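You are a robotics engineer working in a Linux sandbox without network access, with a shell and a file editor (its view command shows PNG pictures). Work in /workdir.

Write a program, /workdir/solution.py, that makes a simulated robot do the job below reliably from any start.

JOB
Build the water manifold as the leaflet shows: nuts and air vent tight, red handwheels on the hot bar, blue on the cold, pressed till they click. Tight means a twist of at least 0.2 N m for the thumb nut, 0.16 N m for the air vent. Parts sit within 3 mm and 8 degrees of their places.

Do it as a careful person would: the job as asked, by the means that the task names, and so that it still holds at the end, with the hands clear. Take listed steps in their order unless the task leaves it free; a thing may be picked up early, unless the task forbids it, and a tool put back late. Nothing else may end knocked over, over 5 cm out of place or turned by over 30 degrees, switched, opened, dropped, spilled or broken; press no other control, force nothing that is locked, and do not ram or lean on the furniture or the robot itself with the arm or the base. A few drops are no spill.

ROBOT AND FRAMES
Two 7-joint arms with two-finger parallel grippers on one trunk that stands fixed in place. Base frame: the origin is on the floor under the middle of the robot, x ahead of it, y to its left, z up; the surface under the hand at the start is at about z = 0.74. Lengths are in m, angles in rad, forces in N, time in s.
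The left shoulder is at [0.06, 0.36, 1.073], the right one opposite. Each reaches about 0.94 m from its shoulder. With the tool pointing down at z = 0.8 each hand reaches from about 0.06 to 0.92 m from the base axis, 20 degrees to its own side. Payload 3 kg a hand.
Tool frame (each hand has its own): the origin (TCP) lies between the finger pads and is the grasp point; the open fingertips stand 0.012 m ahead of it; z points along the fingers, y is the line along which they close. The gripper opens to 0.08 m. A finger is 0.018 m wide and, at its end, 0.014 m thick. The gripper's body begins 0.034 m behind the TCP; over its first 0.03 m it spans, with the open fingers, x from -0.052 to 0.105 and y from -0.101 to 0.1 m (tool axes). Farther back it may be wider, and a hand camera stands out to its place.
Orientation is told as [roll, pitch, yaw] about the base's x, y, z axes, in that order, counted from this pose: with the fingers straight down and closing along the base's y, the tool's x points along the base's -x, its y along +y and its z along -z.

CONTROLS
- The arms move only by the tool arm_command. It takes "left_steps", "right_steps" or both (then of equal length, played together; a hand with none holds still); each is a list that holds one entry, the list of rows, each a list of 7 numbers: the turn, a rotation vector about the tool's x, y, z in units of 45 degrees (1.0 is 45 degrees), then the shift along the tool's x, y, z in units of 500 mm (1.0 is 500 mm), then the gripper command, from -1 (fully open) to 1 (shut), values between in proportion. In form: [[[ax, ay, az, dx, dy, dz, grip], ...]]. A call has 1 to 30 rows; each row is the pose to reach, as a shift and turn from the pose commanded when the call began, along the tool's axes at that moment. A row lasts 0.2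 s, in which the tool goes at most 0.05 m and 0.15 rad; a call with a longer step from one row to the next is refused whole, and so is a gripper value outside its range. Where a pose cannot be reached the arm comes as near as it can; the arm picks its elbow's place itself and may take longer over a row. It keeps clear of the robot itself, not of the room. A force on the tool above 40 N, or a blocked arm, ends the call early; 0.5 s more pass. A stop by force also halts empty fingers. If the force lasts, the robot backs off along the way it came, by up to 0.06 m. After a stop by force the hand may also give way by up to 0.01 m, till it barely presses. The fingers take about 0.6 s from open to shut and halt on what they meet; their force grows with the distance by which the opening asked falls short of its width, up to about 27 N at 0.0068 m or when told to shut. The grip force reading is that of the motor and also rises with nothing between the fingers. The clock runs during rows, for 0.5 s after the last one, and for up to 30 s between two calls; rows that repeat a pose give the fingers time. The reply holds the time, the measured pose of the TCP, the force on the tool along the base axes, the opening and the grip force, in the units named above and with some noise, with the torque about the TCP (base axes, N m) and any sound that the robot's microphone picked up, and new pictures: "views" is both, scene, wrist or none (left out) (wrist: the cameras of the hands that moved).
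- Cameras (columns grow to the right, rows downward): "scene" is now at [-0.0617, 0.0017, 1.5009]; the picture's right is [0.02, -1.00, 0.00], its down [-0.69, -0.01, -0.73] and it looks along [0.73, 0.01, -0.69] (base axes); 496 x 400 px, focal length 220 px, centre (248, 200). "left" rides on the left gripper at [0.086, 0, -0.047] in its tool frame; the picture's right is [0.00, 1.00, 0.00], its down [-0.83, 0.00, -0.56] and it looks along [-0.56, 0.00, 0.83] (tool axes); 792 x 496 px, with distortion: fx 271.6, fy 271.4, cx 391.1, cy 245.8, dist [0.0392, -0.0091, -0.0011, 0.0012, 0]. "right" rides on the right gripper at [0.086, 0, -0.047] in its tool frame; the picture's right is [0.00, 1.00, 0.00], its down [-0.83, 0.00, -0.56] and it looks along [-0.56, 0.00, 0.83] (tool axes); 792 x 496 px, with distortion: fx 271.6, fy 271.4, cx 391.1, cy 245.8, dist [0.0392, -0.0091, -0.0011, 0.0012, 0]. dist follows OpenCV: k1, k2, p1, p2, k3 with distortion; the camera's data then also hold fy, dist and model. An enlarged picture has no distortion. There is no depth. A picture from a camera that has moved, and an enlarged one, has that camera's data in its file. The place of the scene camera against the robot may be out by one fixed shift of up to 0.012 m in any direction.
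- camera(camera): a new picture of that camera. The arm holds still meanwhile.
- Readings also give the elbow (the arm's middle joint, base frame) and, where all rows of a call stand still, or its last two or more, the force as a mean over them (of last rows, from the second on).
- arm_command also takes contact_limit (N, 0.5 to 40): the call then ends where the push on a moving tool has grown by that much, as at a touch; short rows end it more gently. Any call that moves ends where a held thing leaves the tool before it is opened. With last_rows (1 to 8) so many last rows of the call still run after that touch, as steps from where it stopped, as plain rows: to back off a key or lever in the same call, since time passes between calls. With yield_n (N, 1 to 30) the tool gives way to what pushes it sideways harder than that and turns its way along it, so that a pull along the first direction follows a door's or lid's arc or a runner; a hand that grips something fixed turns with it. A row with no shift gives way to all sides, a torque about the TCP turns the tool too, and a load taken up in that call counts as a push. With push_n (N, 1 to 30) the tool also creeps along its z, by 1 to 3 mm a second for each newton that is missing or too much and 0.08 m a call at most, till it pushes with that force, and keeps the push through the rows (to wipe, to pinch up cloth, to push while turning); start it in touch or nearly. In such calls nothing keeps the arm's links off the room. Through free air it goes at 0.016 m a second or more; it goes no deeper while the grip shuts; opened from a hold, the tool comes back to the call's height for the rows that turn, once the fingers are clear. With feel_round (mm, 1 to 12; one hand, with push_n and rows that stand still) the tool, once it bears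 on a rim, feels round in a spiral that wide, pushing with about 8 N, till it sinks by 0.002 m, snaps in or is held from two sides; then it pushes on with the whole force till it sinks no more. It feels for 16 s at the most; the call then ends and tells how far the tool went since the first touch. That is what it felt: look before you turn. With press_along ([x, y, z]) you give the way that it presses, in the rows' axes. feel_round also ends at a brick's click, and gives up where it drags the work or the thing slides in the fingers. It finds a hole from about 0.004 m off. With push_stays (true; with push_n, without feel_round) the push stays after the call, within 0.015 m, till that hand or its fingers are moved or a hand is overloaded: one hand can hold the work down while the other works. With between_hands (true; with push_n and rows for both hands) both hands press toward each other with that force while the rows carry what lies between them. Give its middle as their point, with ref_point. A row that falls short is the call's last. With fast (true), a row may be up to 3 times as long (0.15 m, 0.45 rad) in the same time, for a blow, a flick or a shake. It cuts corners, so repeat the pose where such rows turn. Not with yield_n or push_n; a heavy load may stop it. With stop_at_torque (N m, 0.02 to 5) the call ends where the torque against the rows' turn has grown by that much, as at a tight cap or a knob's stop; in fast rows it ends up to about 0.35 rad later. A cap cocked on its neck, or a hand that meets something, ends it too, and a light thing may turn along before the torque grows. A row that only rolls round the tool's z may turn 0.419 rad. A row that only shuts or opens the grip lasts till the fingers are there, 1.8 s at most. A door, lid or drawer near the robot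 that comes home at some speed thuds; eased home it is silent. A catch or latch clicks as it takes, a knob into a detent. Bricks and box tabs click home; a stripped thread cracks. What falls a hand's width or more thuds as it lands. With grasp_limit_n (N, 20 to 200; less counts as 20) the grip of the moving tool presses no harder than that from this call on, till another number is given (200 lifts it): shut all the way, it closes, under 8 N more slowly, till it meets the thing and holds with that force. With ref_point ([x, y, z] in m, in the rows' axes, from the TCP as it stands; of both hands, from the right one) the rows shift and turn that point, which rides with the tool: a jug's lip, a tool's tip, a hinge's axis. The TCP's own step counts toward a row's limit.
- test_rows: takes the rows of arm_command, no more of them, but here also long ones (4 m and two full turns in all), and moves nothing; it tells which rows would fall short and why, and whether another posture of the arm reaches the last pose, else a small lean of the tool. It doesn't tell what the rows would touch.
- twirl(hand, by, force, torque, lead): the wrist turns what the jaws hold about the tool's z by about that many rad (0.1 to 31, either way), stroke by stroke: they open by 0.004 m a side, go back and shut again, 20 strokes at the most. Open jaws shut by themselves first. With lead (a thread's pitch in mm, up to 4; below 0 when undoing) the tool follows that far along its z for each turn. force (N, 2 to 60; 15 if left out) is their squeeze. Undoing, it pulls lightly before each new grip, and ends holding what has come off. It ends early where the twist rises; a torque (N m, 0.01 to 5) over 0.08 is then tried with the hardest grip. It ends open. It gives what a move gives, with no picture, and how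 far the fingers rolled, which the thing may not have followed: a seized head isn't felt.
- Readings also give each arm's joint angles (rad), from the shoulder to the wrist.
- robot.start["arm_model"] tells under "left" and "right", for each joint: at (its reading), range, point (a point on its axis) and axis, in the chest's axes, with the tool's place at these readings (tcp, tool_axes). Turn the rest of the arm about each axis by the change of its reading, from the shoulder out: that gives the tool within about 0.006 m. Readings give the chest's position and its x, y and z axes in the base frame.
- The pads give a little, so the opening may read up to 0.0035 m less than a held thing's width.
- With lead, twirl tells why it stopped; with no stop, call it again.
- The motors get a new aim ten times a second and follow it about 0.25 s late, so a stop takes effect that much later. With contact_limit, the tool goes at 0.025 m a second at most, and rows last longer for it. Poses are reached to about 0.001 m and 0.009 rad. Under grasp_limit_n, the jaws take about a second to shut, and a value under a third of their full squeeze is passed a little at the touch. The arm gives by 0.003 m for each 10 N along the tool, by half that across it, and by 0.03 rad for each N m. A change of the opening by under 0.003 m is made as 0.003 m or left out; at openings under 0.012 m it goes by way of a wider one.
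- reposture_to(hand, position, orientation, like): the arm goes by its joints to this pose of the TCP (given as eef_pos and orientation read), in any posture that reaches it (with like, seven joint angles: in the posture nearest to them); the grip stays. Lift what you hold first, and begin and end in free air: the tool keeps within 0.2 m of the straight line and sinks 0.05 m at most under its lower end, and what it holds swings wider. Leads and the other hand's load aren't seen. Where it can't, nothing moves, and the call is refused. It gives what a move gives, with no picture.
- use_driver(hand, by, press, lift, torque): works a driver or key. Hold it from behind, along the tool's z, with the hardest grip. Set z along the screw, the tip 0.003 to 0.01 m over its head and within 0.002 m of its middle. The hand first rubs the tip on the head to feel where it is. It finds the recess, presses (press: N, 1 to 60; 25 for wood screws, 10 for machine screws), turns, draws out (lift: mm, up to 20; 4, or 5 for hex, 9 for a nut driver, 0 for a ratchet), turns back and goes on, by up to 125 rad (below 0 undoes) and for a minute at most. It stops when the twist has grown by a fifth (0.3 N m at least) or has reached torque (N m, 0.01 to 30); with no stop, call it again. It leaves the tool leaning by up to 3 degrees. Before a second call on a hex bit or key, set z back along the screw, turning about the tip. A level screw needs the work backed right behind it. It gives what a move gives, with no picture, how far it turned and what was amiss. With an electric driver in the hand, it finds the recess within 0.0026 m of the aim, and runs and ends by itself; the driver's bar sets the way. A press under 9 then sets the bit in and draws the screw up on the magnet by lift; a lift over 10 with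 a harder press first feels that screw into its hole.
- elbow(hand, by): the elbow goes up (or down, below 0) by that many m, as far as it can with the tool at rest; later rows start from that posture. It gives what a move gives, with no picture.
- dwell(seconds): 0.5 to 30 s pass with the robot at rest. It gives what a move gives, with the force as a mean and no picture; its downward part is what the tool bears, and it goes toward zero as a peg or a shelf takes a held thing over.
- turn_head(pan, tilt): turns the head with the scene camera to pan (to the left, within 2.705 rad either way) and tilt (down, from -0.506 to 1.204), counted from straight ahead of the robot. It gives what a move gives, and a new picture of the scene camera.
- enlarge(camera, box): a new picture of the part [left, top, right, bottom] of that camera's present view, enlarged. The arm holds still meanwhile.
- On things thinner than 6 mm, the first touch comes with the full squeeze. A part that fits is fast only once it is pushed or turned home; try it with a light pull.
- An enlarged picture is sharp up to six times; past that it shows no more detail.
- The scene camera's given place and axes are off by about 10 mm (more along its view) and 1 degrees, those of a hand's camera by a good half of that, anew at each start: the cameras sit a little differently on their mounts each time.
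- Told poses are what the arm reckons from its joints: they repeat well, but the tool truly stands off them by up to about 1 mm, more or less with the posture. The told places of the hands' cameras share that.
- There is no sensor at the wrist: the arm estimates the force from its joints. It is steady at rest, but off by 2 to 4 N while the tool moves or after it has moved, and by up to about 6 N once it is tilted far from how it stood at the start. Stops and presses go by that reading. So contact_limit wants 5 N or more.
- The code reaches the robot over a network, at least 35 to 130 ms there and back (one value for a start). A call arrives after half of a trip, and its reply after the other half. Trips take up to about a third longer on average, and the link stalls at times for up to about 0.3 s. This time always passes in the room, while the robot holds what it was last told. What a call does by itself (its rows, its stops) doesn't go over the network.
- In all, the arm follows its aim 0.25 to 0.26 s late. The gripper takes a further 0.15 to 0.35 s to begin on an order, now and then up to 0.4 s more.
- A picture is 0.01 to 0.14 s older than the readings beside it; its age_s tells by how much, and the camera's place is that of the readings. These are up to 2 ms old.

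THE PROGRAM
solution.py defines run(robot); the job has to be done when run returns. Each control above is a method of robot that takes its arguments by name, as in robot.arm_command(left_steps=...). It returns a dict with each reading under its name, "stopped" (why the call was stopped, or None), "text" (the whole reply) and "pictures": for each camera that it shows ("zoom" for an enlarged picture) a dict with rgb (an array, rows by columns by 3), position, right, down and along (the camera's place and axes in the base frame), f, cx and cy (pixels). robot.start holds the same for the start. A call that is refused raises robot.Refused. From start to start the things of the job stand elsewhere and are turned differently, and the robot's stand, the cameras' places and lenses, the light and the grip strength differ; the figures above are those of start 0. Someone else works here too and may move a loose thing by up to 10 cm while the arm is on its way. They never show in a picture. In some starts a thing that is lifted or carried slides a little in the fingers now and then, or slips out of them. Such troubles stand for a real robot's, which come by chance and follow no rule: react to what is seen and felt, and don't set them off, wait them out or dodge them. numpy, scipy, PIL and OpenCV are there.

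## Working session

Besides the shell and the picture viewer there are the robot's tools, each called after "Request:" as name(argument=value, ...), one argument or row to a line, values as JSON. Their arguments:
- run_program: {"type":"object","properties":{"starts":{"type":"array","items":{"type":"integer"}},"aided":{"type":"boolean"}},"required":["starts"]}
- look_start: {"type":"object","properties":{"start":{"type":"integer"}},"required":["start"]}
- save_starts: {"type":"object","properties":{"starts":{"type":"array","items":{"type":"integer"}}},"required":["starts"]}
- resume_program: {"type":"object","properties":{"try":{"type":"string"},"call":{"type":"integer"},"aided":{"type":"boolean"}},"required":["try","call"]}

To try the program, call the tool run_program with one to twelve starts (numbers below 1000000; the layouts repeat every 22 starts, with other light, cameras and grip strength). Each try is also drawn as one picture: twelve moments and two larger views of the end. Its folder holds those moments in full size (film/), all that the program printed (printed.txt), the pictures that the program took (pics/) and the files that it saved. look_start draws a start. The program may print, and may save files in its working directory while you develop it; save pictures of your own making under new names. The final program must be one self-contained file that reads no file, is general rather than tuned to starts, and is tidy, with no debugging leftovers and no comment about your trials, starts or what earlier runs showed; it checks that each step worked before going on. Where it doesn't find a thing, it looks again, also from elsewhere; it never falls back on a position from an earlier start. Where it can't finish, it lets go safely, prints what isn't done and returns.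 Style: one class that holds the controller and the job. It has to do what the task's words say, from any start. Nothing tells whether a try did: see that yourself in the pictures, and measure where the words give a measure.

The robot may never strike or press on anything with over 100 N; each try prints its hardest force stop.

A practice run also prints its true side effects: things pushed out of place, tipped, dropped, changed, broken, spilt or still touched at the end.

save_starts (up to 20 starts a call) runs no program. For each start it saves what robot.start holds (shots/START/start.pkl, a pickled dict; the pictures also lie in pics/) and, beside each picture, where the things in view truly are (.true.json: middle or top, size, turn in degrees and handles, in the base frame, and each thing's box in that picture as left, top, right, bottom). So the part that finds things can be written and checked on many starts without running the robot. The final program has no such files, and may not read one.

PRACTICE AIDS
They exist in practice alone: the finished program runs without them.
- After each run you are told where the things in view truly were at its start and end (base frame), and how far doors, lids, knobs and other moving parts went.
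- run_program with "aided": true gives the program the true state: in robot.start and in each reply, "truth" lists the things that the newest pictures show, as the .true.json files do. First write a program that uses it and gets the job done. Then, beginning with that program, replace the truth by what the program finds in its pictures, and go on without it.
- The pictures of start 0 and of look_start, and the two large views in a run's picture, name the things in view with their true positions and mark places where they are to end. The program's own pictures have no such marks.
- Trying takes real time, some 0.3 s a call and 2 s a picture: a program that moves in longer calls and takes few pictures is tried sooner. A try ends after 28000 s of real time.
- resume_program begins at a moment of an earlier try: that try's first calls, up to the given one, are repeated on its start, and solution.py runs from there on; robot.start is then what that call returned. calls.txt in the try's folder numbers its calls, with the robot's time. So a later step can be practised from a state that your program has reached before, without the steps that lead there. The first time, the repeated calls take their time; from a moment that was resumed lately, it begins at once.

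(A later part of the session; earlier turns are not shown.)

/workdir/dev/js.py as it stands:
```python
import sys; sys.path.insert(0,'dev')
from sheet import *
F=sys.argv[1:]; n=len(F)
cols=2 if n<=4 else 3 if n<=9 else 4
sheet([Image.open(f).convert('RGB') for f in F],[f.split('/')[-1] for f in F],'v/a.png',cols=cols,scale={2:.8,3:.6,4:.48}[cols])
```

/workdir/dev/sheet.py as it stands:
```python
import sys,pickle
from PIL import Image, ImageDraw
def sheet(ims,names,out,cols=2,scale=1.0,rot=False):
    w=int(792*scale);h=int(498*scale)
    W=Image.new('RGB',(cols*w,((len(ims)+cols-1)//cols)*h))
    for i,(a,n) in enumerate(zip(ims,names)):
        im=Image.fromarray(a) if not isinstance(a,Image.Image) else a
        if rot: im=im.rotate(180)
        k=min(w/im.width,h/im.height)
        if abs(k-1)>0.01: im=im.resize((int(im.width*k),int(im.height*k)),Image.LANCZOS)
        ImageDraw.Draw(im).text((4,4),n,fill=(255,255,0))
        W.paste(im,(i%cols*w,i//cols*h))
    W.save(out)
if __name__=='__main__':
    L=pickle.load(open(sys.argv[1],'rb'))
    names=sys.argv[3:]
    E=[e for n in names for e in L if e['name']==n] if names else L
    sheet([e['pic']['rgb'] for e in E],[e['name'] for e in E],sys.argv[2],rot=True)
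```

Request:
run_program(
  starts=[100,101,102,103,104,105,106,107,108,109,110,111],
)

```text
start 100: the program ran to its end; ended at 1520 s after 646 calls; force stops 0; side effects: none; picture: runs/025_start100/film.png
truly, at the start (base frame, m): manifold mounting board middle [0.762, 0.042, 0.782], turned -91.0 degrees; hot manifold bar middle [0.819, 0.276, 0.763], turned -8.0 degrees; valve insert middle [0.783, 0.505, 0.763], turned -91.0 degrees; valve insert middle [0.782, 0.455, 0.763], turned -91.0 degrees; valve insert middle [0.781, 0.405, 0.763], turned -91.0 degrees; cold manifold bar middle [0.802, -0.174, 0.763], turned 2.0 degrees; valve insert middle [0.833, 0.504, 0.763], turned -91.0 degrees; valve insert middle [0.832, 0.454, 0.763], turned -91.0 degrees; valve insert middle [0.831, 0.404, 0.763], turned -91.0 degrees; clamp bar middle [0.72, 0.425, 0.749], turned -5.0 degrees; clamp bar middle [0.593, 0.414, 0.749], turned 4.0 degrees; red handwheel middle [0.922, -0.255, 0.748], turned -126.0 degrees; red handwheel middle [0.832, -0.254, 0.748], turned -122.0 degrees; red handwheel middle [0.889, -0.324, 0.748], turned -61.0 degrees; blue handwheel middle [0.763, -0.284, 0.748], turned -110.0 degrees; blue handwheel middle [0.945, -0.313, 0.748], turned -85.0 degrees
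truly, at the end (base frame, m): manifold mounting board middle [0.704, 0.043, 0.782], turned -90.0 degrees; hot manifold bar middle [0.744, 0.043, 0.787], turned -90.0 degrees; valve insert middle [0.754, -0.001, 0.817], turned -136.0 degrees; valve insert middle [0.754, 0.059, 0.817], turned -120.0 degrees; valve insert middle [0.754, 0.119, 0.817], turned -119.0 degrees; cold manifold bar middle [0.645, 0.042, 0.787], turned -90.0 degrees; valve insert middle [0.655, -0.001, 0.817], turned -135.0 degrees; valve insert middle [0.655, 0.059, 0.817], turned -136.0 degrees; valve insert middle [0.654, 0.119, 0.817], turned -120.0 degrees; clamp bar middle [0.704, -0.046, 0.797], turned -90.0 degrees; clamp bar middle [0.702, 0.165, 0.797], turned -90.0 degrees; red handwheel middle [0.754, -0.001, 0.836], turned -80.0 degrees; red handwheel middle [0.753, 0.119, 0.836], turned -91.0 degrees; red handwheel middle [0.754, 0.059, 0.836], turned -15.0 degrees; blue handwheel middle [0.654, 0.059, 0.836], turned -65.0 degrees; blue handwheel middle [0.654, -0.001, 0.836], turned -39.0 degrees
The manifold is built.

start 101: the program ran to its end; ended at 1566 s after 694 calls; force stops 0; side effects: none; picture: runs/025_start101/film.png
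truly, at the start (base frame, m): manifold mounting board middle [0.718, 0.053, 0.782], turned -93.0 degrees; hot manifold bar middle [0.734, 0.283, 0.763], turned 3.0 degrees; valve insert middle [0.783, 0.478, 0.763], turned -79.0 degrees; valve insert middle [0.793, 0.429, 0.763], turned -79.0 degrees; valve insert middle [0.803, 0.38, 0.763], turned -79.0 degrees; cold manifold bar middle [0.758, -0.191, 0.763], turned -1.0 degrees; valve insert middle [0.832, 0.488, 0.763], turned -79.0 degrees; valve insert middle [0.842, 0.439, 0.763], turned -79.0 degrees; valve insert middle [0.852, 0.39, 0.763], turned -79.0 degrees; clamp bar middle [0.711, 0.41, 0.749], turned 6.0 degrees; clamp bar middle [0.624, 0.451, 0.749], turned 2.0 degrees; red handwheel middle [0.894, -0.261, 0.748], turned -111.0 degrees; red handwheel middle [0.831, -0.26, 0.748], turned -107.0 degrees; red handwheel middle [0.929, -0.382, 0.748], turned -58.0 degrees; blue handwheel middle [0.772, -0.259, 0.748], turned -67.0 degrees; blue handwheel middle [0.736, -0.325, 0.748], turned -99.0 degrees
truly, at the end (base frame, m): manifold mounting board middle [0.703, 0.054, 0.782], turned -90.0 degrees; hot manifold bar middle [0.744, 0.054, 0.787], turned -90.0 degrees; valve insert middle [0.754, 0.131, 0.817], turned -121.0 degrees; valve insert middle [0.754, 0.071, 0.817], turned -121.0 degrees; valve insert middle [0.754, 0.011, 0.817], turned -105.0 degrees; cold manifold bar middle [0.644, 0.055, 0.787], turned -90.0 degrees; valve insert middle [0.655, 0.131, 0.817], turned -103.0 degrees; valve insert middle [0.655, 0.071, 0.817], turned -138.0 degrees; valve insert middle [0.654, 0.011, 0.817], turned -119.0 degrees; clamp bar middle [0.702, -0.034, 0.797], turned -91.0 degrees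; clamp bar middle [0.704, 0.176, 0.797], turned -90.0 degrees; red handwheel middle [0.754, 0.071, 0.836], turned -68.0 degrees; red handwheel middle [0.754, 0.131, 0.836], turned -78.0 degrees; red handwheel middle [0.753, 0.011, 0.836], turned -13.0 degrees; blue handwheel middle [0.654, 0.071, 0.836], turned 55.0 degrees; blue handwheel middle [0.654, 0.131, 0.836], turned -53.0 degrees
Trouble: the clamp is not where it was.
Trouble: the right hand was stopped on its way (stopped in row 12 (right hand): the held thing left the tool; the commanded pose is now the measured one).
The manifold is built.

start 102: the program ran to its end; ended at 1838 s after 799 calls; force stops 1, the hardest at 40 N; side effects: none; picture: runs/025_start102/film.png
truly, at the start (base frame, m): manifold mounting board middle [0.746, 0.057, 0.782], turned -80.0 degrees; hot manifold bar middle [0.739, 0.293, 0.763], turned -4.0 degrees; valve insert middle [0.783, 0.483, 0.763], turned -87.0 degrees; valve insert middle [0.785, 0.433, 0.763], turned -87.0 degrees; valve insert middle [0.787, 0.383, 0.763], turned -87.0 degrees; cold manifold bar middle [0.761, -0.175, 0.763], turned 2.0 degrees; valve insert middle [0.833, 0.485, 0.763], turned -87.0 degrees; valve insert middle [0.835, 0.435, 0.763], turned -87.0 degrees; valve insert middle [0.837, 0.385, 0.763], turned -87.0 degrees; clamp bar middle [0.714, 0.428, 0.749], turned 2.0 degrees; clamp bar middle [0.654, 0.419, 0.749], turned -6.0 degrees; red handwheel middle [0.838, -0.248, 0.748], turned -82.0 degrees; red handwheel middle [0.698, -0.361, 0.748], turned -67.0 degrees; red handwheel middle [0.912, -0.332, 0.748], turned -108.0 degrees; blue handwheel middle [0.757, -0.258, 0.748], turned -111.0 degrees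; blue handwheel middle [0.802, -0.321, 0.748], turned -79.0 degrees
truly, at the end (base frame, m): manifold mounting board middle [0.703, 0.051, 0.782], turned -89.0 degrees; hot manifold bar middle [0.744, 0.051, 0.787], turned -89.0 degrees; valve insert middle [0.755, 0.008, 0.817], turned -134.0 degrees; valve insert middle [0.753, 0.068, 0.817], turned -119.0 degrees; valve insert middle [0.752, 0.128, 0.817], turned -120.0 degrees; cold manifold bar middle [0.644, 0.05, 0.787], turned -89.0 degrees; valve insert middle [0.655, 0.006, 0.817], turned -134.0 degrees; valve insert middle [0.653, 0.067, 0.817], turned 72.0 degrees; valve insert middle [0.652, 0.127, 0.817], turned -119.0 degrees; clamp bar middle [0.705, -0.039, 0.797], turned -89.0 degrees; clamp bar middle [0.701, 0.172, 0.797], turned -89.0 degrees; red handwheel middle [0.753, 0.068, 0.836], turned -37.0 degrees; red handwheel middle [0.752, 0.128, 0.836], turned -36.0 degrees; red handwheel middle [0.754, 0.008, 0.836], turned -62.0 degrees; blue handwheel middle [0.652, 0.127, 0.836], turned -81.0 degrees; blue handwheel middle [0.655, 0.007, 0.836], turned -34.0 degrees
Trouble: the left hand was stopped on its way (stopped in row 3 (left hand): the force on the tool passed its limit at 40 N (the readings are from after the stop); the commanded pose is now the measured one).
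Trouble: the left hand was stopped on its way (stopped in row 18 (left hand): the held thing left the tool; the commanded pose is now the measured one).
The manifold is built.

start 103: the program ran to its end; ended at 4221 s after 1606 calls; force stops 0; side effects: none; picture: runs/025_start103/film.png
truly, at the start (base frame, m): manifold mounting board middle [0.714, 0.058, 0.782], turned -79.0 degrees; hot manifold bar middle [0.73, 0.299, 0.763], turned -2.0 degrees; valve insert middle [0.807, 0.507, 0.763], turned -93.0 degrees; valve insert middle [0.805, 0.457, 0.763], turned -93.0 degrees; cold manifold bar middle [0.746, -0.184, 0.763], turned -1.0 degrees; valve insert middle [0.857, 0.504, 0.763], turned -93.0 degrees; valve insert middle [0.855, 0.454, 0.763], turned -93.0 degrees; valve insert middle [0.852, 0.404, 0.763], turned -93.0 degrees; clamp bar middle [0.711, 0.445, 0.749], turned -3.0 degrees; clamp bar middle [0.616, 0.425, 0.749], turned -3.0 degrees; red handwheel middle [0.934, -0.259, 0.748], turned -65.0 degrees; red handwheel middle [0.843, -0.25, 0.748], turned -111.0 degrees; red handwheel middle [0.767, -0.436, 0.748], turned -106.0 degrees; blue handwheel middle [0.771, -0.282, 0.748], turned -82.0 degrees; blue handwheel middle [0.882, -0.348, 0.748], turned -96.0 degrees; blue handwheel middle [0.713, -0.363, 0.748], turned -76.0 degrees
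truly, at the end (base frame, m): manifold mounting board middle [0.698, 0.055, 0.782], turned -84.0 degrees; hot manifold bar middle [0.738, 0.059, 0.787], turned -84.0 degrees; valve insert middle [0.752, 0.017, 0.817], turned -132.0 degrees; valve insert middle [0.746, 0.076, 0.817], turned -132.0 degrees; valve insert middle [0.739, 0.135, 0.817], turned -117.0 degrees; cold manifold bar middle [0.638, 0.049, 0.787], turned -84.0 degrees; valve insert middle [0.646, 0.066, 0.817], turned -129.0 degrees; valve insert middle [0.863, 0.459, 0.768], turned -91.0 degrees; valve insert middle [0.641, 0.126, 0.817], turned -129.0 degrees; clamp bar middle [0.706, -0.033, 0.797], turned -84.0 degrees; clamp bar middle [0.684, 0.175, 0.797], turned -84.0 degrees; red handwheel middle [0.934, -0.259, 0.748], turned -65.0 degrees; red handwheel middle [0.843, -0.25, 0.748], turned -111.0 degrees; red handwheel middle [0.767, -0.436, 0.748], turned -106.0 degrees; blue handwheel middle [0.771, -0.282, 0.748], turned -82.0 degrees; blue handwheel middle [0.882, -0.348, 0.748], turned -96.0 degrees
Trouble: the left hand was stopped on its way (stopped in row 4 (left hand): the held thing left the tool; the commanded pose is now the measured one).
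Trouble: no insert is to be seen.
Trouble: no insert is to be seen.
Trouble: no insert is to be seen.
Trouble: no insert is to be seen.
Trouble: the fingers met something on the way down to the insert.
Trouble: the insert is not where it was.
Trouble: no insert is to be seen.
Trouble: no insert is to be seen.
Trouble: the insert is not where it was.
Trouble: no insert is to be seen.
Stopped, since it keeps going wrong. Not done: right cold insert, left red handwheel, middle red handwheel, right red handwheel, left blue handwheel, middle blue handwheel, right blue handwheel.

start 104: the program ran to its end; ended at 1960 s after 841 calls; force stops 0; side effects: none; picture: runs/025_start104/film.png
truly, at the start (base frame, m): manifold mounting board middle [0.768, 0.053, 0.782], turned -95.0 degrees; hot manifold bar middle [0.792, 0.291, 0.763], turned -2.0 degrees; valve insert middle [0.847, 0.494, 0.763], turned -113.0 degrees; valve insert middle [0.827, 0.448, 0.763], turned -113.0 degrees; valve insert middle [0.807, 0.402, 0.763], turned -113.0 degrees; cold manifold bar middle [0.792, -0.167, 0.763], turned 1.0 degrees; valve insert middle [0.893, 0.474, 0.763], turned -113.0 degrees; valve insert middle [0.873, 0.428, 0.763], turned -113.0 degrees; valve insert middle [0.853, 0.382, 0.763], turned -113.0 degrees; clamp bar middle [0.706, 0.419, 0.749], turned 2.0 degrees; clamp bar middle [0.615, 0.455, 0.749], turned -10.0 degrees; red handwheel middle [0.916, -0.259, 0.748], turned -56.0 degrees; red handwheel middle [0.659, -0.255, 0.748], turned -112.0 degrees; red handwheel middle [0.916, -0.375, 0.748], turned -129.0 degrees; blue handwheel middle [0.725, -0.229, 0.748], turned -78.0 degrees; blue handwheel middle [0.71, -0.369,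 0.748], turned -88.0 degrees
truly, at the end (base frame, m): manifold mounting board middle [0.704, 0.057, 0.782], turned -90.0 degrees; hot manifold bar middle [0.744, 0.056, 0.787], turned -90.0 degrees; valve insert middle [0.654, 0.132, 0.817], turned -135.0 degrees; valve insert middle [0.754, 0.073, 0.817], turned -135.0 degrees; valve insert middle [0.754, 0.133, 0.817], turned -135.0 degrees; cold manifold bar middle [0.645, 0.056, 0.787], turned -90.0 degrees; valve insert middle [0.655, 0.012, 0.817], turned -150.0 degrees; valve insert middle [0.654, 0.072, 0.817], turned -151.0 degrees; valve insert middle [0.754, 0.013, 0.817], turned -144.0 degrees; clamp bar middle [0.705, -0.032, 0.797], turned -90.0 degrees; clamp bar middle [0.703, 0.179, 0.797], turned -90.0 degrees; red handwheel middle [0.754, 0.013, 0.836], turned -26.0 degrees; red handwheel middle [0.753, 0.133, 0.836], turned -92.0 degrees; red handwheel middle [0.754, 0.073, 0.836], turned -79.0 degrees; blue handwheel middle [0.654, 0.072, 0.836], turned -48.0 degrees; blue handwheel middle [0.654, 0.132, 0.836], turned -44.0 degrees
Trouble: the clamp is not where it was.
Trouble: the left hand was stopped on its way (stopped in row 13 (left hand): the held thing left the tool; the commanded pose is now the measured one).
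Trouble: the left hand was stopped on its way (stopped in row 5 (left hand): the held thing left the tool; the commanded pose is now the measured one).
Trouble: the right hand was stopped on its way (stopped in row 20 (right hand): the held thing left the tool; the commanded pose is now the measured one).
Trouble: the right hand was stopped on its way (stopped in row 4 (right hand): the held thing left the tool; the commanded pose is now the measured one).
Trouble: the vent is not where it was.
Trouble: the vent is not where it was.
Trouble: the vent is not where it was.
Trouble: the right hand was stopped on its way (stopped in row 1 (right hand): the held thing left the tool; the commanded pose is now the measured one).
The manifold is built.

start 105: the program ran to its end; ended at 1613 s after 714 calls; force stops 0; side effects: none; picture: runs/025_start105/film.png
truly, at the start (base frame, m): manifold mounting board middle [0.713, 0.045, 0.782], turned -97.0 degrees; hot manifold bar middle [0.76, 0.283, 0.763], turned 3.0 degrees; valve insert middle [0.851, 0.518, 0.763], turned -111.0 degrees; valve insert middle [0.832, 0.472, 0.763], turned -111.0 degrees; valve insert middle [0.814, 0.425, 0.763], turned -111.0 degrees; cold manifold bar middle [0.766, -0.18, 0.763], turned 0.0 degrees; valve insert middle [0.879, 0.454, 0.763], turned -111.0 degrees; valve insert middle [0.861, 0.407, 0.763], turned -111.0 degrees; clamp bar middle [0.722, 0.456, 0.749], turned 16.0 degrees; clamp bar middle [0.637, 0.451, 0.749], turned 1.0 degrees; red handwheel middle [0.876, -0.25, 0.748], turned -106.0 degrees; red handwheel middle [0.763, -0.317, 0.748], turned -82.0 degrees; red handwheel middle [0.821, -0.427, 0.748], turned -59.0 degrees; blue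 handwheel middle [0.798, -0.259, 0.748], turned -86.0 degrees; blue handwheel middle [0.825, -0.335, 0.748], turned -90.0 degrees; blue handwheel middle [0.759, -0.398, 0.748], turned -57.0 degrees
truly, at the end (base frame, m): manifold mounting board middle [0.699, 0.048, 0.782], turned -92.0 degrees; hot manifold bar middle [0.739, 0.046, 0.787], turned -92.0 degrees; valve insert middle [0.652, 0.127, 0.817], turned -137.0 degrees; valve insert middle [0.749, 0.062, 0.817], turned -137.0 degrees; valve insert middle [0.751, 0.122, 0.817], turned -129.0 degrees; cold manifold bar middle [0.64, 0.051, 0.787], turned -92.0 degrees; valve insert middle [0.648, 0.007, 0.817], turned -152.0 degrees; valve insert middle [0.65, 0.067, 0.817], turned -138.0 degrees; valve insert middle [0.747, 0.002, 0.817], turned -152.0 degrees; clamp bar middle [0.697, -0.041, 0.797], turned -92.0 degrees; clamp bar middle [0.703, 0.169, 0.797], turned -92.0 degrees; red handwheel middle [0.747, 0.003, 0.836], turned -72.0 degrees; red handwheel middle [0.751, 0.123, 0.836], turned -54.0 degrees; red handwheel middle [0.749, 0.063, 0.836], turned -17.0 degrees; blue handwheel middle [0.65, 0.067, 0.836], turned -43.0 degrees; blue handwheel middle [0.648, 0.007, 0.836], turned -48.0 degrees
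Trouble: the left hand was stopped on its way (stopped in row 4 (left hand): the held thing left the tool; the commanded pose is now the measured one).
Trouble: the red wheel is not where it was.
The manifold is built.

start 106: the program ran to its end; ended at 1492 s after 644 calls; force stops 0; side effects: none; picture: runs/025_start106/film.png
truly, at the start (base frame, m): manifold mounting board middle [0.717, 0.042, 0.782], turned -98.0 degrees; hot manifold bar middle [0.827, 0.284, 0.763], turned -1.0 degrees; valve insert middle [0.782, 0.511, 0.763], turned -82.0 degrees; valve insert middle [0.789, 0.461, 0.763], turned -82.0 degrees; valve insert middle [0.796, 0.412, 0.763], turned -82.0 degrees; cold manifold bar middle [0.804, -0.194, 0.763], turned -1.0 degrees; valve insert middle [0.831, 0.518, 0.763], turned -82.0 degrees; valve insert middle [0.838, 0.468, 0.763], turned -82.0 degrees; valve insert middle [0.845, 0.419, 0.763], turned -82.0 degrees; clamp bar middle [0.718, 0.456, 0.749], turned 0.0 degrees; clamp bar middle [0.626, 0.445, 0.749], turned 18.0 degrees; red handwheel middle [0.896, -0.277, 0.748], turned -81.0 degrees; red handwheel middle [0.754, -0.319, 0.748], turned -79.0 degrees; red handwheel middle [0.875, -0.406, 0.748], turned -78.0 degrees; blue handwheel middle [0.82, -0.258, 0.748], turned -84.0 degrees; blue handwheel middle [0.854, -0.342, 0.748], turned -76.0 degrees
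truly, at the end (base frame, m): manifold mounting board middle [0.7, 0.047, 0.782], turned -92.0 degrees; hot manifold bar middle [0.741, 0.045, 0.787], turned -92.0 degrees; valve insert middle [0.752, 0.061, 0.817], turned -106.0 degrees; valve insert middle [0.753, 0.122, 0.817], turned -137.0 degrees; valve insert middle [0.75, 0.002, 0.817], turned -121.0 degrees; cold manifold bar middle [0.641, 0.049, 0.787], turned -92.0 degrees; valve insert middle [0.649, 0.005, 0.817], turned -121.0 degrees; valve insert middle [0.653, 0.125, 0.817], turned -122.0 degrees; valve insert middle [0.651, 0.065, 0.817], turned -121.0 degrees; clamp bar middle [0.697, -0.043, 0.797], turned -92.0 degrees; clamp bar middle [0.704, 0.167, 0.797], turned -92.0 degrees; red handwheel middle [0.749, 0.002, 0.836], turned -39.0 degrees; red handwheel middle [0.753, 0.122, 0.836], turned -50.0 degrees; red handwheel middle [0.751, 0.062, 0.836], turned -35.0 degrees; blue handwheel middle [0.651, 0.065, 0.836], turned -41.0 degrees; blue handwheel middle [0.649, 0.005, 0.836], turned -32.0 degrees
The manifold is built.

start 107: the program ran to its end; ended at 1513 s after 677 calls; force stops 0; side effects: none; picture: runs/025_start107/film.png
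truly, at the start (base frame, m): manifold mounting board middle [0.725, 0.053, 0.782], turned -76.0 degrees; hot manifold bar middle [0.812, 0.304, 0.763], turned 0.0 degrees; valve insert middle [0.782, 0.401, 0.763], turned -93.0 degrees; cold manifold bar middle [0.754, -0.185, 0.763], turned -2.0 degrees; valve insert middle [0.835, 0.448, 0.763], turned -93.0 degrees; valve insert middle [0.832, 0.398, 0.763], turned -93.0 degrees; clamp bar middle [0.721, 0.457, 0.749], turned 4.0 degrees; clamp bar middle [0.611, 0.385, 0.749], turned 15.0 degrees; red handwheel middle [0.861, -0.256, 0.748], turned -109.0 degrees; red handwheel middle [0.693, -0.324, 0.748], turned -88.0 degrees; red handwheel middle [0.882, -0.408, 0.748], turned -73.0 degrees; blue handwheel middle [0.763, -0.291, 0.748], turned -80.0 degrees; blue handwheel middle [0.924, -0.249, 0.748], turned -93.0 degrees; blue handwheel middle [0.805, -0.397, 0.748], turned -122.0 degrees; thumb nut middle [0.618, -0.28, 0.747], turned -62.0 degrees; thumb nut middle [0.692, -0.262, 0.747], turned -114.0 degrees
truly, at the end (base frame, m): manifold mounting board middle [0.696, 0.051, 0.782], turned -84.0 degrees; hot manifold bar middle [0.737, 0.054, 0.787], turned -84.0 degrees; valve insert middle [0.752, 0.012, 0.817], turned -130.0 degrees; valve insert middle [0.745, 0.071, 0.817], turned -129.0 degrees; valve insert middle [0.739, 0.131, 0.817], turned -130.0 degrees; cold manifold bar middle [0.638, 0.044, 0.787], turned -84.0 degrees; valve insert middle [0.652, 0.002, 0.817], turned -130.0 degrees; valve insert middle [0.646, 0.062, 0.817], turned -129.0 degrees; valve insert middle [0.639, 0.121, 0.817], turned -129.0 degrees; clamp bar middle [0.705, -0.038, 0.797], turned -84.0 degrees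; clamp bar middle [0.683, 0.171, 0.797], turned -84.0 degrees; red handwheel middle [0.745, 0.072, 0.836], turned -57.0 degrees; red handwheel middle [0.739, 0.131, 0.836], turned -51.0 degrees; red handwheel middle [0.751, 0.012, 0.836], turned -23.0 degrees; blue handwheel middle [0.639, 0.121, 0.836], turned -44.0 degrees; blue handwheel middle [0.652, 0.002, 0.836], turned -42.0 degrees
The manifold is built.

start 108: the program ran to its end; ended at 1661 s after 746 calls; force stops 0; side effects: none; picture: runs/025_start108/film.png
truly, at the start (base frame, m): manifold mounting board middle [0.758, 0.057, 0.782], turned -87.0 degrees; hot manifold bar middle [0.787, 0.292, 0.763], turned -3.0 degrees; valve insert middle [0.824, 0.503, 0.763], turned -96.0 degrees; valve insert middle [0.819, 0.454, 0.763], turned -96.0 degrees; valve insert middle [0.814, 0.404, 0.763], turned -96.0 degrees; cold manifold bar middle [0.754, -0.165, 0.763], turned -2.0 degrees; valve insert middle [0.874, 0.498, 0.763], turned -96.0 degrees; valve insert middle [0.869, 0.448, 0.763], turned -96.0 degrees; valve insert middle [0.864, 0.399, 0.763], turned -96.0 degrees; clamp bar middle [0.739, 0.425, 0.749], turned 1.0 degrees; clamp bar middle [0.606, 0.447, 0.749], turned 1.0 degrees; red handwheel middle [0.847, -0.241, 0.748], turned -124.0 degrees; red handwheel middle [0.774, -0.316, 0.748], turned -89.0 degrees; red handwheel middle [0.818, -0.403, 0.748], turned -69.0 degrees; blue handwheel middle [0.788, -0.253, 0.748], turned -102.0 degrees; blue handwheel middle [0.833, -0.339, 0.748], turned -65.0 degrees
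truly, at the end (base frame, m): manifold mounting board middle [0.704, 0.055, 0.782], turned -89.0 degrees; hot manifold bar middle [0.745, 0.056, 0.787], turned -89.0 degrees; valve insert middle [0.755, 0.012, 0.817], turned -134.0 degrees; valve insert middle [0.754, 0.073, 0.817], turned -120.0 degrees; valve insert middle [0.753, 0.133, 0.817], turned -142.0 degrees; cold manifold bar middle [0.645, 0.054, 0.787], turned -89.0 degrees; valve insert middle [0.655, 0.011, 0.817], turned -134.0 degrees; valve insert middle [0.654, 0.07, 0.817], turned -134.0 degrees; valve insert middle [0.652, 0.131, 0.817], turned -119.0 degrees; clamp bar middle [0.705, -0.034, 0.797], turned -89.0 degrees; clamp bar middle [0.702, 0.176, 0.797], turned -89.0 degrees; red handwheel middle [0.755, 0.013, 0.836], turned -78.0 degrees; red handwheel middle [0.753, 0.133, 0.836], turned -22.0 degrees; red handwheel middle [0.754, 0.073, 0.836], turned -23.0 degrees; blue handwheel middle [0.654, 0.071, 0.836], turned -56.0 degrees; blue handwheel middle [0.655, 0.011, 0.836], turned -19.0 degrees
Trouble: the fingers met something on the way down to the cold bar.
Trouble: the right hand was stopped on its way (stopped in row 6 (right hand): the held thing left the tool; the commanded pose is now the measured one).
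Trouble: the left hand was stopped on its way (stopped in row 13 (left hand): the held thing left the tool; the commanded pose is now the measured one).
Trouble: the right hand was stopped on its way (stopped in row 5 (right hand): the held thing left the tool; the commanded pose is now the measured one).
The manifold is built.

start 109: the program ran to its end; ended at 1638 s after 704 calls; force stops 1, the hardest at 40 N; side effects: none; picture: runs/025_start109/film.png
truly, at the start (base frame, m): manifold mounting board middle [0.736, 0.049, 0.782], turned -94.0 degrees; hot manifold bar middle [0.741, 0.277, 0.763], turned -1.0 degrees; valve insert middle [0.841, 0.505, 0.763], turned -96.0 degrees; valve insert middle [0.836, 0.455, 0.763], turned -96.0 degrees; valve insert middle [0.83, 0.405, 0.763], turned -96.0 degrees; cold manifold bar middle [0.752, -0.194, 0.763], turned 1.0 degrees; valve insert middle [0.891, 0.499, 0.763], turned -96.0 degrees; valve insert middle [0.885, 0.45, 0.763], turned -96.0 degrees; valve insert middle [0.88, 0.4, 0.763], turned -96.0 degrees; clamp bar middle [0.739, 0.469, 0.749], turned 26.0 degrees; clamp bar middle [0.606, 0.416, 0.749], turned -9.0 degrees; red handwheel middle [0.843, -0.265, 0.748], turned -83.0 degrees; red handwheel middle [0.761, -0.32, 0.748], turned -82.0 degrees; red handwheel middle [0.827, -0.39, 0.748], turned -63.0 degrees; blue handwheel middle [0.757, -0.258, 0.748], turned -93.0 degrees; blue handwheel middle [0.901, -0.344, 0.748], turned -93.0 degrees
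truly, at the end (base frame, m): manifold mounting board middle [0.703, 0.052, 0.782], turned -90.0 degrees; hot manifold bar middle [0.744, 0.051, 0.787], turned -90.0 degrees; valve insert middle [0.754, 0.008, 0.817], turned -135.0 degrees; valve insert middle [0.753, 0.067, 0.817], turned -121.0 degrees; valve insert middle [0.753, 0.127, 0.817], turned -121.0 degrees; cold manifold bar middle [0.644, 0.051, 0.787], turned -90.0 degrees; valve insert middle [0.654, 0.007, 0.817], turned -135.0 degrees; valve insert middle [0.654, 0.067, 0.817], turned -137.0 degrees; valve insert middle [0.654, 0.128, 0.817], turned 145.0 degrees; clamp bar middle [0.703, -0.037, 0.797], turned -90.0 degrees; clamp bar middle [0.704, 0.173, 0.797], turned -90.0 degrees; red handwheel middle [0.753, 0.008, 0.836], turned -38.0 degrees; red handwheel middle [0.753, 0.128, 0.836], turned -66.0 degrees; red handwheel middle [0.753, 0.068, 0.836], turned -18.0 degrees; blue handwheel middle [0.654, 0.068, 0.836], turned -48.0 degrees; blue handwheel middle [0.654, 0.008, 0.836], turned -48.0 degrees
Trouble: the left hand was stopped on its way (stopped in row 6 (left hand): the held thing left the tool; the commanded pose is now the measured one).
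Trouble: the nut is not where it was.
Trouble: the left hand was stopped on its way (stopped in row 7 (left hand): the held thing left the tool; the commanded pose is now the measured one).
Trouble: the left hand was stopped on its way (stopped in row 4 (left hand): the force on the tool passed its limit at 40 N (the readings are from after the stop); the commanded pose is now the measured one).
The manifold is built.

start 110: the program ran to its end; ended at 1469 s after 648 calls; force stops 0; side effects: none; picture: runs/025_start110/film.png
truly, at the start (base frame, m): manifold mounting board middle [0.727, 0.059, 0.782], turned -87.0 degrees; hot manifold bar middle [0.748, 0.29, 0.763], turned -2.0 degrees; valve insert middle [0.788, 0.486, 0.763], turned -60.0 degrees; valve insert middle [0.813, 0.443, 0.763], turned -60.0 degrees; valve insert middle [0.838, 0.4, 0.763], turned -60.0 degrees; cold manifold bar middle [0.756, -0.173, 0.763], turned 2.0 degrees; valve insert middle [0.832, 0.511, 0.763], turned -60.0 degrees; valve insert middle [0.857, 0.468, 0.763], turned -60.0 degrees; valve insert middle [0.882, 0.425, 0.763], turned -60.0 degrees; clamp bar middle [0.716, 0.425, 0.749], turned 4.0 degrees; clamp bar middle [0.632, 0.439, 0.749], turned 3.0 degrees; red handwheel middle [0.905, -0.268, 0.748], turned -106.0 degrees; red handwheel middle [0.749, -0.308, 0.748], turned -79.0 degrees; red handwheel middle [0.845, -0.399, 0.748], turned -104.0 degrees; blue handwheel middle [0.773, -0.247, 0.748], turned -90.0 degrees; blue handwheel middle [0.819, -0.33, 0.748], turned -80.0 degrees
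truly, at the end (base frame, m): manifold mounting board middle [0.704, 0.057, 0.782], turned -89.0 degrees; hot manifold bar middle [0.745, 0.057, 0.787], turned -89.0 degrees; valve insert middle [0.752, 0.134, 0.817], turned -58.0 degrees; valve insert middle [0.754, 0.074, 0.817], turned -58.0 degrees; valve insert middle [0.755, 0.014, 0.817], turned -91.0 degrees; cold manifold bar middle [0.645, 0.055, 0.787], turned -89.0 degrees; valve insert middle [0.653, 0.132, 0.817], turned -56.0 degrees; valve insert middle [0.654, 0.072, 0.817], turned -72.0 degrees; valve insert middle [0.656, 0.012, 0.817], turned -89.0 degrees; clamp bar middle [0.705, -0.031, 0.797], turned -89.0 degrees; clamp bar middle [0.701, 0.179, 0.797], turned -89.0 degrees; red handwheel middle [0.755, 0.014, 0.836], turned -59.0 degrees; red handwheel middle [0.752, 0.134, 0.836], turned -48.0 degrees; red handwheel middle [0.754, 0.074, 0.836], turned -58.0 degrees; blue handwheel middle [0.654, 0.072, 0.836], turned -44.0 degrees; blue handwheel middle [0.655, 0.012, 0.836], turned -33.0 degrees
The manifold is built.

start 111: the program ran to its end; ended at 1592 s after 701 calls; force stops 0; side effects: none; picture: runs/025_start111/film.png
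truly, at the start (base frame, m): manifold mounting board middle [0.779, 0.039, 0.782], turned -87.0 degrees; hot manifold bar middle [0.747, 0.268, 0.763], turned 2.0 degrees; valve insert middle [0.839, 0.49, 0.763], turned -116.0 degrees; valve insert middle [0.817, 0.445, 0.763], turned -116.0 degrees; valve insert middle [0.795, 0.4, 0.763], turned -116.0 degrees; cold manifold bar middle [0.759, -0.182, 0.763], turned 2.0 degrees; valve insert middle [0.884, 0.468, 0.763], turned -116.0 degrees; valve insert middle [0.862, 0.423, 0.763], turned -116.0 degrees; valve insert middle [0.84, 0.378, 0.763], turned -116.0 degrees; clamp bar middle [0.723, 0.46, 0.749], turned -9.0 degrees; clamp bar middle [0.633, 0.39, 0.749], turned 26.0 degrees; red handwheel middle [0.843, -0.253, 0.748], turned -93.0 degrees; red handwheel middle [0.704, -0.25, 0.748], turned -116.0 degrees; red handwheel middle [0.869, -0.403, 0.748], turned -85.0 degrees; blue handwheel middle [0.767, -0.259, 0.748], turned -80.0 degrees; blue handwheel middle [0.851, -0.326, 0.748], turned -88.0 degrees
truly, at the end (base frame, m): manifold mounting board middle [0.705, 0.038, 0.782], turned -89.0 degrees; hot manifold bar middle [0.745, 0.04, 0.787], turned -89.0 degrees; valve insert middle [0.653, 0.113, 0.817], turned -147.0 degrees; valve insert middle [0.755, 0.056, 0.817], turned -135.0 degrees; valve insert middle [0.753, 0.117, 0.817], turned -143.0 degrees; cold manifold bar middle [0.645, 0.037, 0.787], turned -89.0 degrees; valve insert middle [0.656, -0.006, 0.817], turned -159.0 degrees; valve insert middle [0.655, 0.053, 0.817], turned -149.0 degrees; valve insert middle [0.756, -0.003, 0.817], turned -156.0 degrees; clamp bar middle [0.705, -0.05, 0.797], turned -89.0 degrees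; clamp bar middle [0.702, 0.16, 0.797], turned -89.0 degrees; red handwheel middle [0.754, 0.056, 0.836], turned -47.0 degrees; red handwheel middle [0.753, 0.116, 0.836], turned -100.0 degrees; red handwheel middle [0.755, -0.004, 0.836], turned -40.0 degrees; blue handwheel middle [0.655, 0.054, 0.836], turned -35.0 degrees; blue handwheel middle [0.656, -0.006, 0.836], turned -42.0 degrees
Trouble: the cold bar is not where it was.
The manifold is built.
```

```bash
cd /workdir; grep -E "TROUBLE|strays|recognised|> plan" runs/025_start103/log.txt | cut -c1-200 | awk '/left the tool/{f=1} f' | head -24; R=runs/025_start103; N=$(grep -m1 recognised $R/log.txt | cut -d']' -f1 | tr -d '['); python3 dev/js.py $(ls $R/fit_* | awk -F_ -v n=$N '$3+0>=n' | head -6)
```

```text
[418] TROUBLE the left hand was stopped on its way (stopped in row 4 (left hand): the held thing left the tool; the commanded pose is now the measured one)
[427]   strays insert [([0.863, 0.458, 0.764], [0.9, 0.5, 0.0], 4), ([0.939, 0.176, 0.751], [0.9, -0.4, 0.0], 2), ([0.942, 0.201, 0.751], [0.1, 1.0, 0.0], 1), ([0.647, 0.069, 0.823], [0.0, 0.0, 1.0], 
[432]   recognised insert [0.86   0.4581 0.7682] [-0.01  0.19  0.98] foot 6.8 sup 0.4
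[438]   recognised insert [0.9262 0.182  0.7631] [ 0. -0. -1.] foot 2.2 sup 0.41
[444]   recognised insert [0.9437 0.2004 0.7569] [-0.18 -0.98  0.01] foot 5.6 sup 0.38
[446]   strays insert [([0.95, 0.179, 0.751], [0.9, 0.4, 0.0], 7), ([0.851, 0.466, 0.819], [0.0, 0.0, 1.0], 5), ([0.853, 0.503, 0.796], [0.0, 0.0, 1.0], 2), ([0.946, 0.229, 0.786], [0.7, 0.7, 0.0], 5)
[451]   recognised insert [0.9392 0.2111 0.7735] [-0.26  0.08  0.96] foot 12.1 sup 0.45
[456]   recognised insert [0.8592 0.4555 0.7567] [0.8  0.4  0.44] foot 2.6 sup 0.27
[462]   recognised insert [0.8495 0.5046 0.7911] [0. 0. 1.] foot 30.2 sup 0.21
[465]   strays insert [([0.862, 0.459, 0.764], [0.8, 0.6, 0.0], 5), ([0.646, 0.068, 0.823], [0.0, 0.0, 1.0], 1), ([0.729, 0.204, 0.809], [0.0, -1.0, 0.0], 1), ([0.779, 0.384, 0.774], [0.0, 0.0, 1.0], 
[470]   recognised insert [0.8606 0.4573 0.7669] [-0.08 -0.08  0.99] foot 5.6 sup 0.26
[476]   recognised insert [0.6452 0.0651 0.8264] [-0.01  0.27  0.96] foot 64.9 sup 0.23
[483]   recognised insert [0.7296 0.1989 0.8061] [ 0.11 -0.93  0.36] foot 52.8 sup 0.26
[486]   strays insert [([0.917, 0.022, 0.751], [-0.2, -1.0, 0.0], 1), ([0.916, 0.002, 0.751], [-0.1, 1.0, 0.0], 1), ([0.649, 0.066, 0.823], [0.0, 0.0, 1.0], 1), ([0.728, 0.019, 0.809], [0.2, -1.0, 0.0
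[491]   recognised insert [0.9186 0.0225 0.7525] [-0.12 -0.96  0.27] foot 0.0 sup 0.25
[497]   recognised insert [0.9178 0.0024 0.7573] [-0.21  0.97 -0.13] foot 5.3 sup 0.26
[503]   recognised insert [0.6497 0.0636 0.8203] [-0.03  0.26  0.96] foot 58.9 sup 0.11
[505]   strays insert [([0.713, 0.106, 0.809], [0.0, -1.0, 0.0], 2), ([0.718, 0.041, 0.819], [0.0, 0.0, 1.0], 2)]
[512]   recognised insert [0.7147 0.1062 0.8142] [-0.15  0.99  0.08] foot 62.4 sup 0.26
[518]   recognised insert [0.7212 0.0362 0.8201] [-0.35  0.05  0.94] foot 58.8 sup 0.22
[520]   strays insert [([0.916, 0.02, 0.751], [-0.1, 1.0, 0.0], 10), ([0.903, -0.045, 0.774], [0.0, 0.0, 1.0], 3), ([0.761, -0.106, 0.809], [0.1, 1.0, 0.0], 1), ([0.673, -0.102, 0.809], [-1.0, -0.2, 0
[525]   recognised insert [0.9145 0.0294 0.7614] [-0.02  0.16  0.99] foot 0.0 sup 0.31
[530]   recognised insert [ 0.9079 -0.0502  0.782 ] [ 1.   -0.05 -0.01] foot 30.6 sup 0.23
[536]   recognised insert [ 0.765  -0.0989  0.8129] [-0.13  0.95  0.27] foot 60.5 sup 0.22
```

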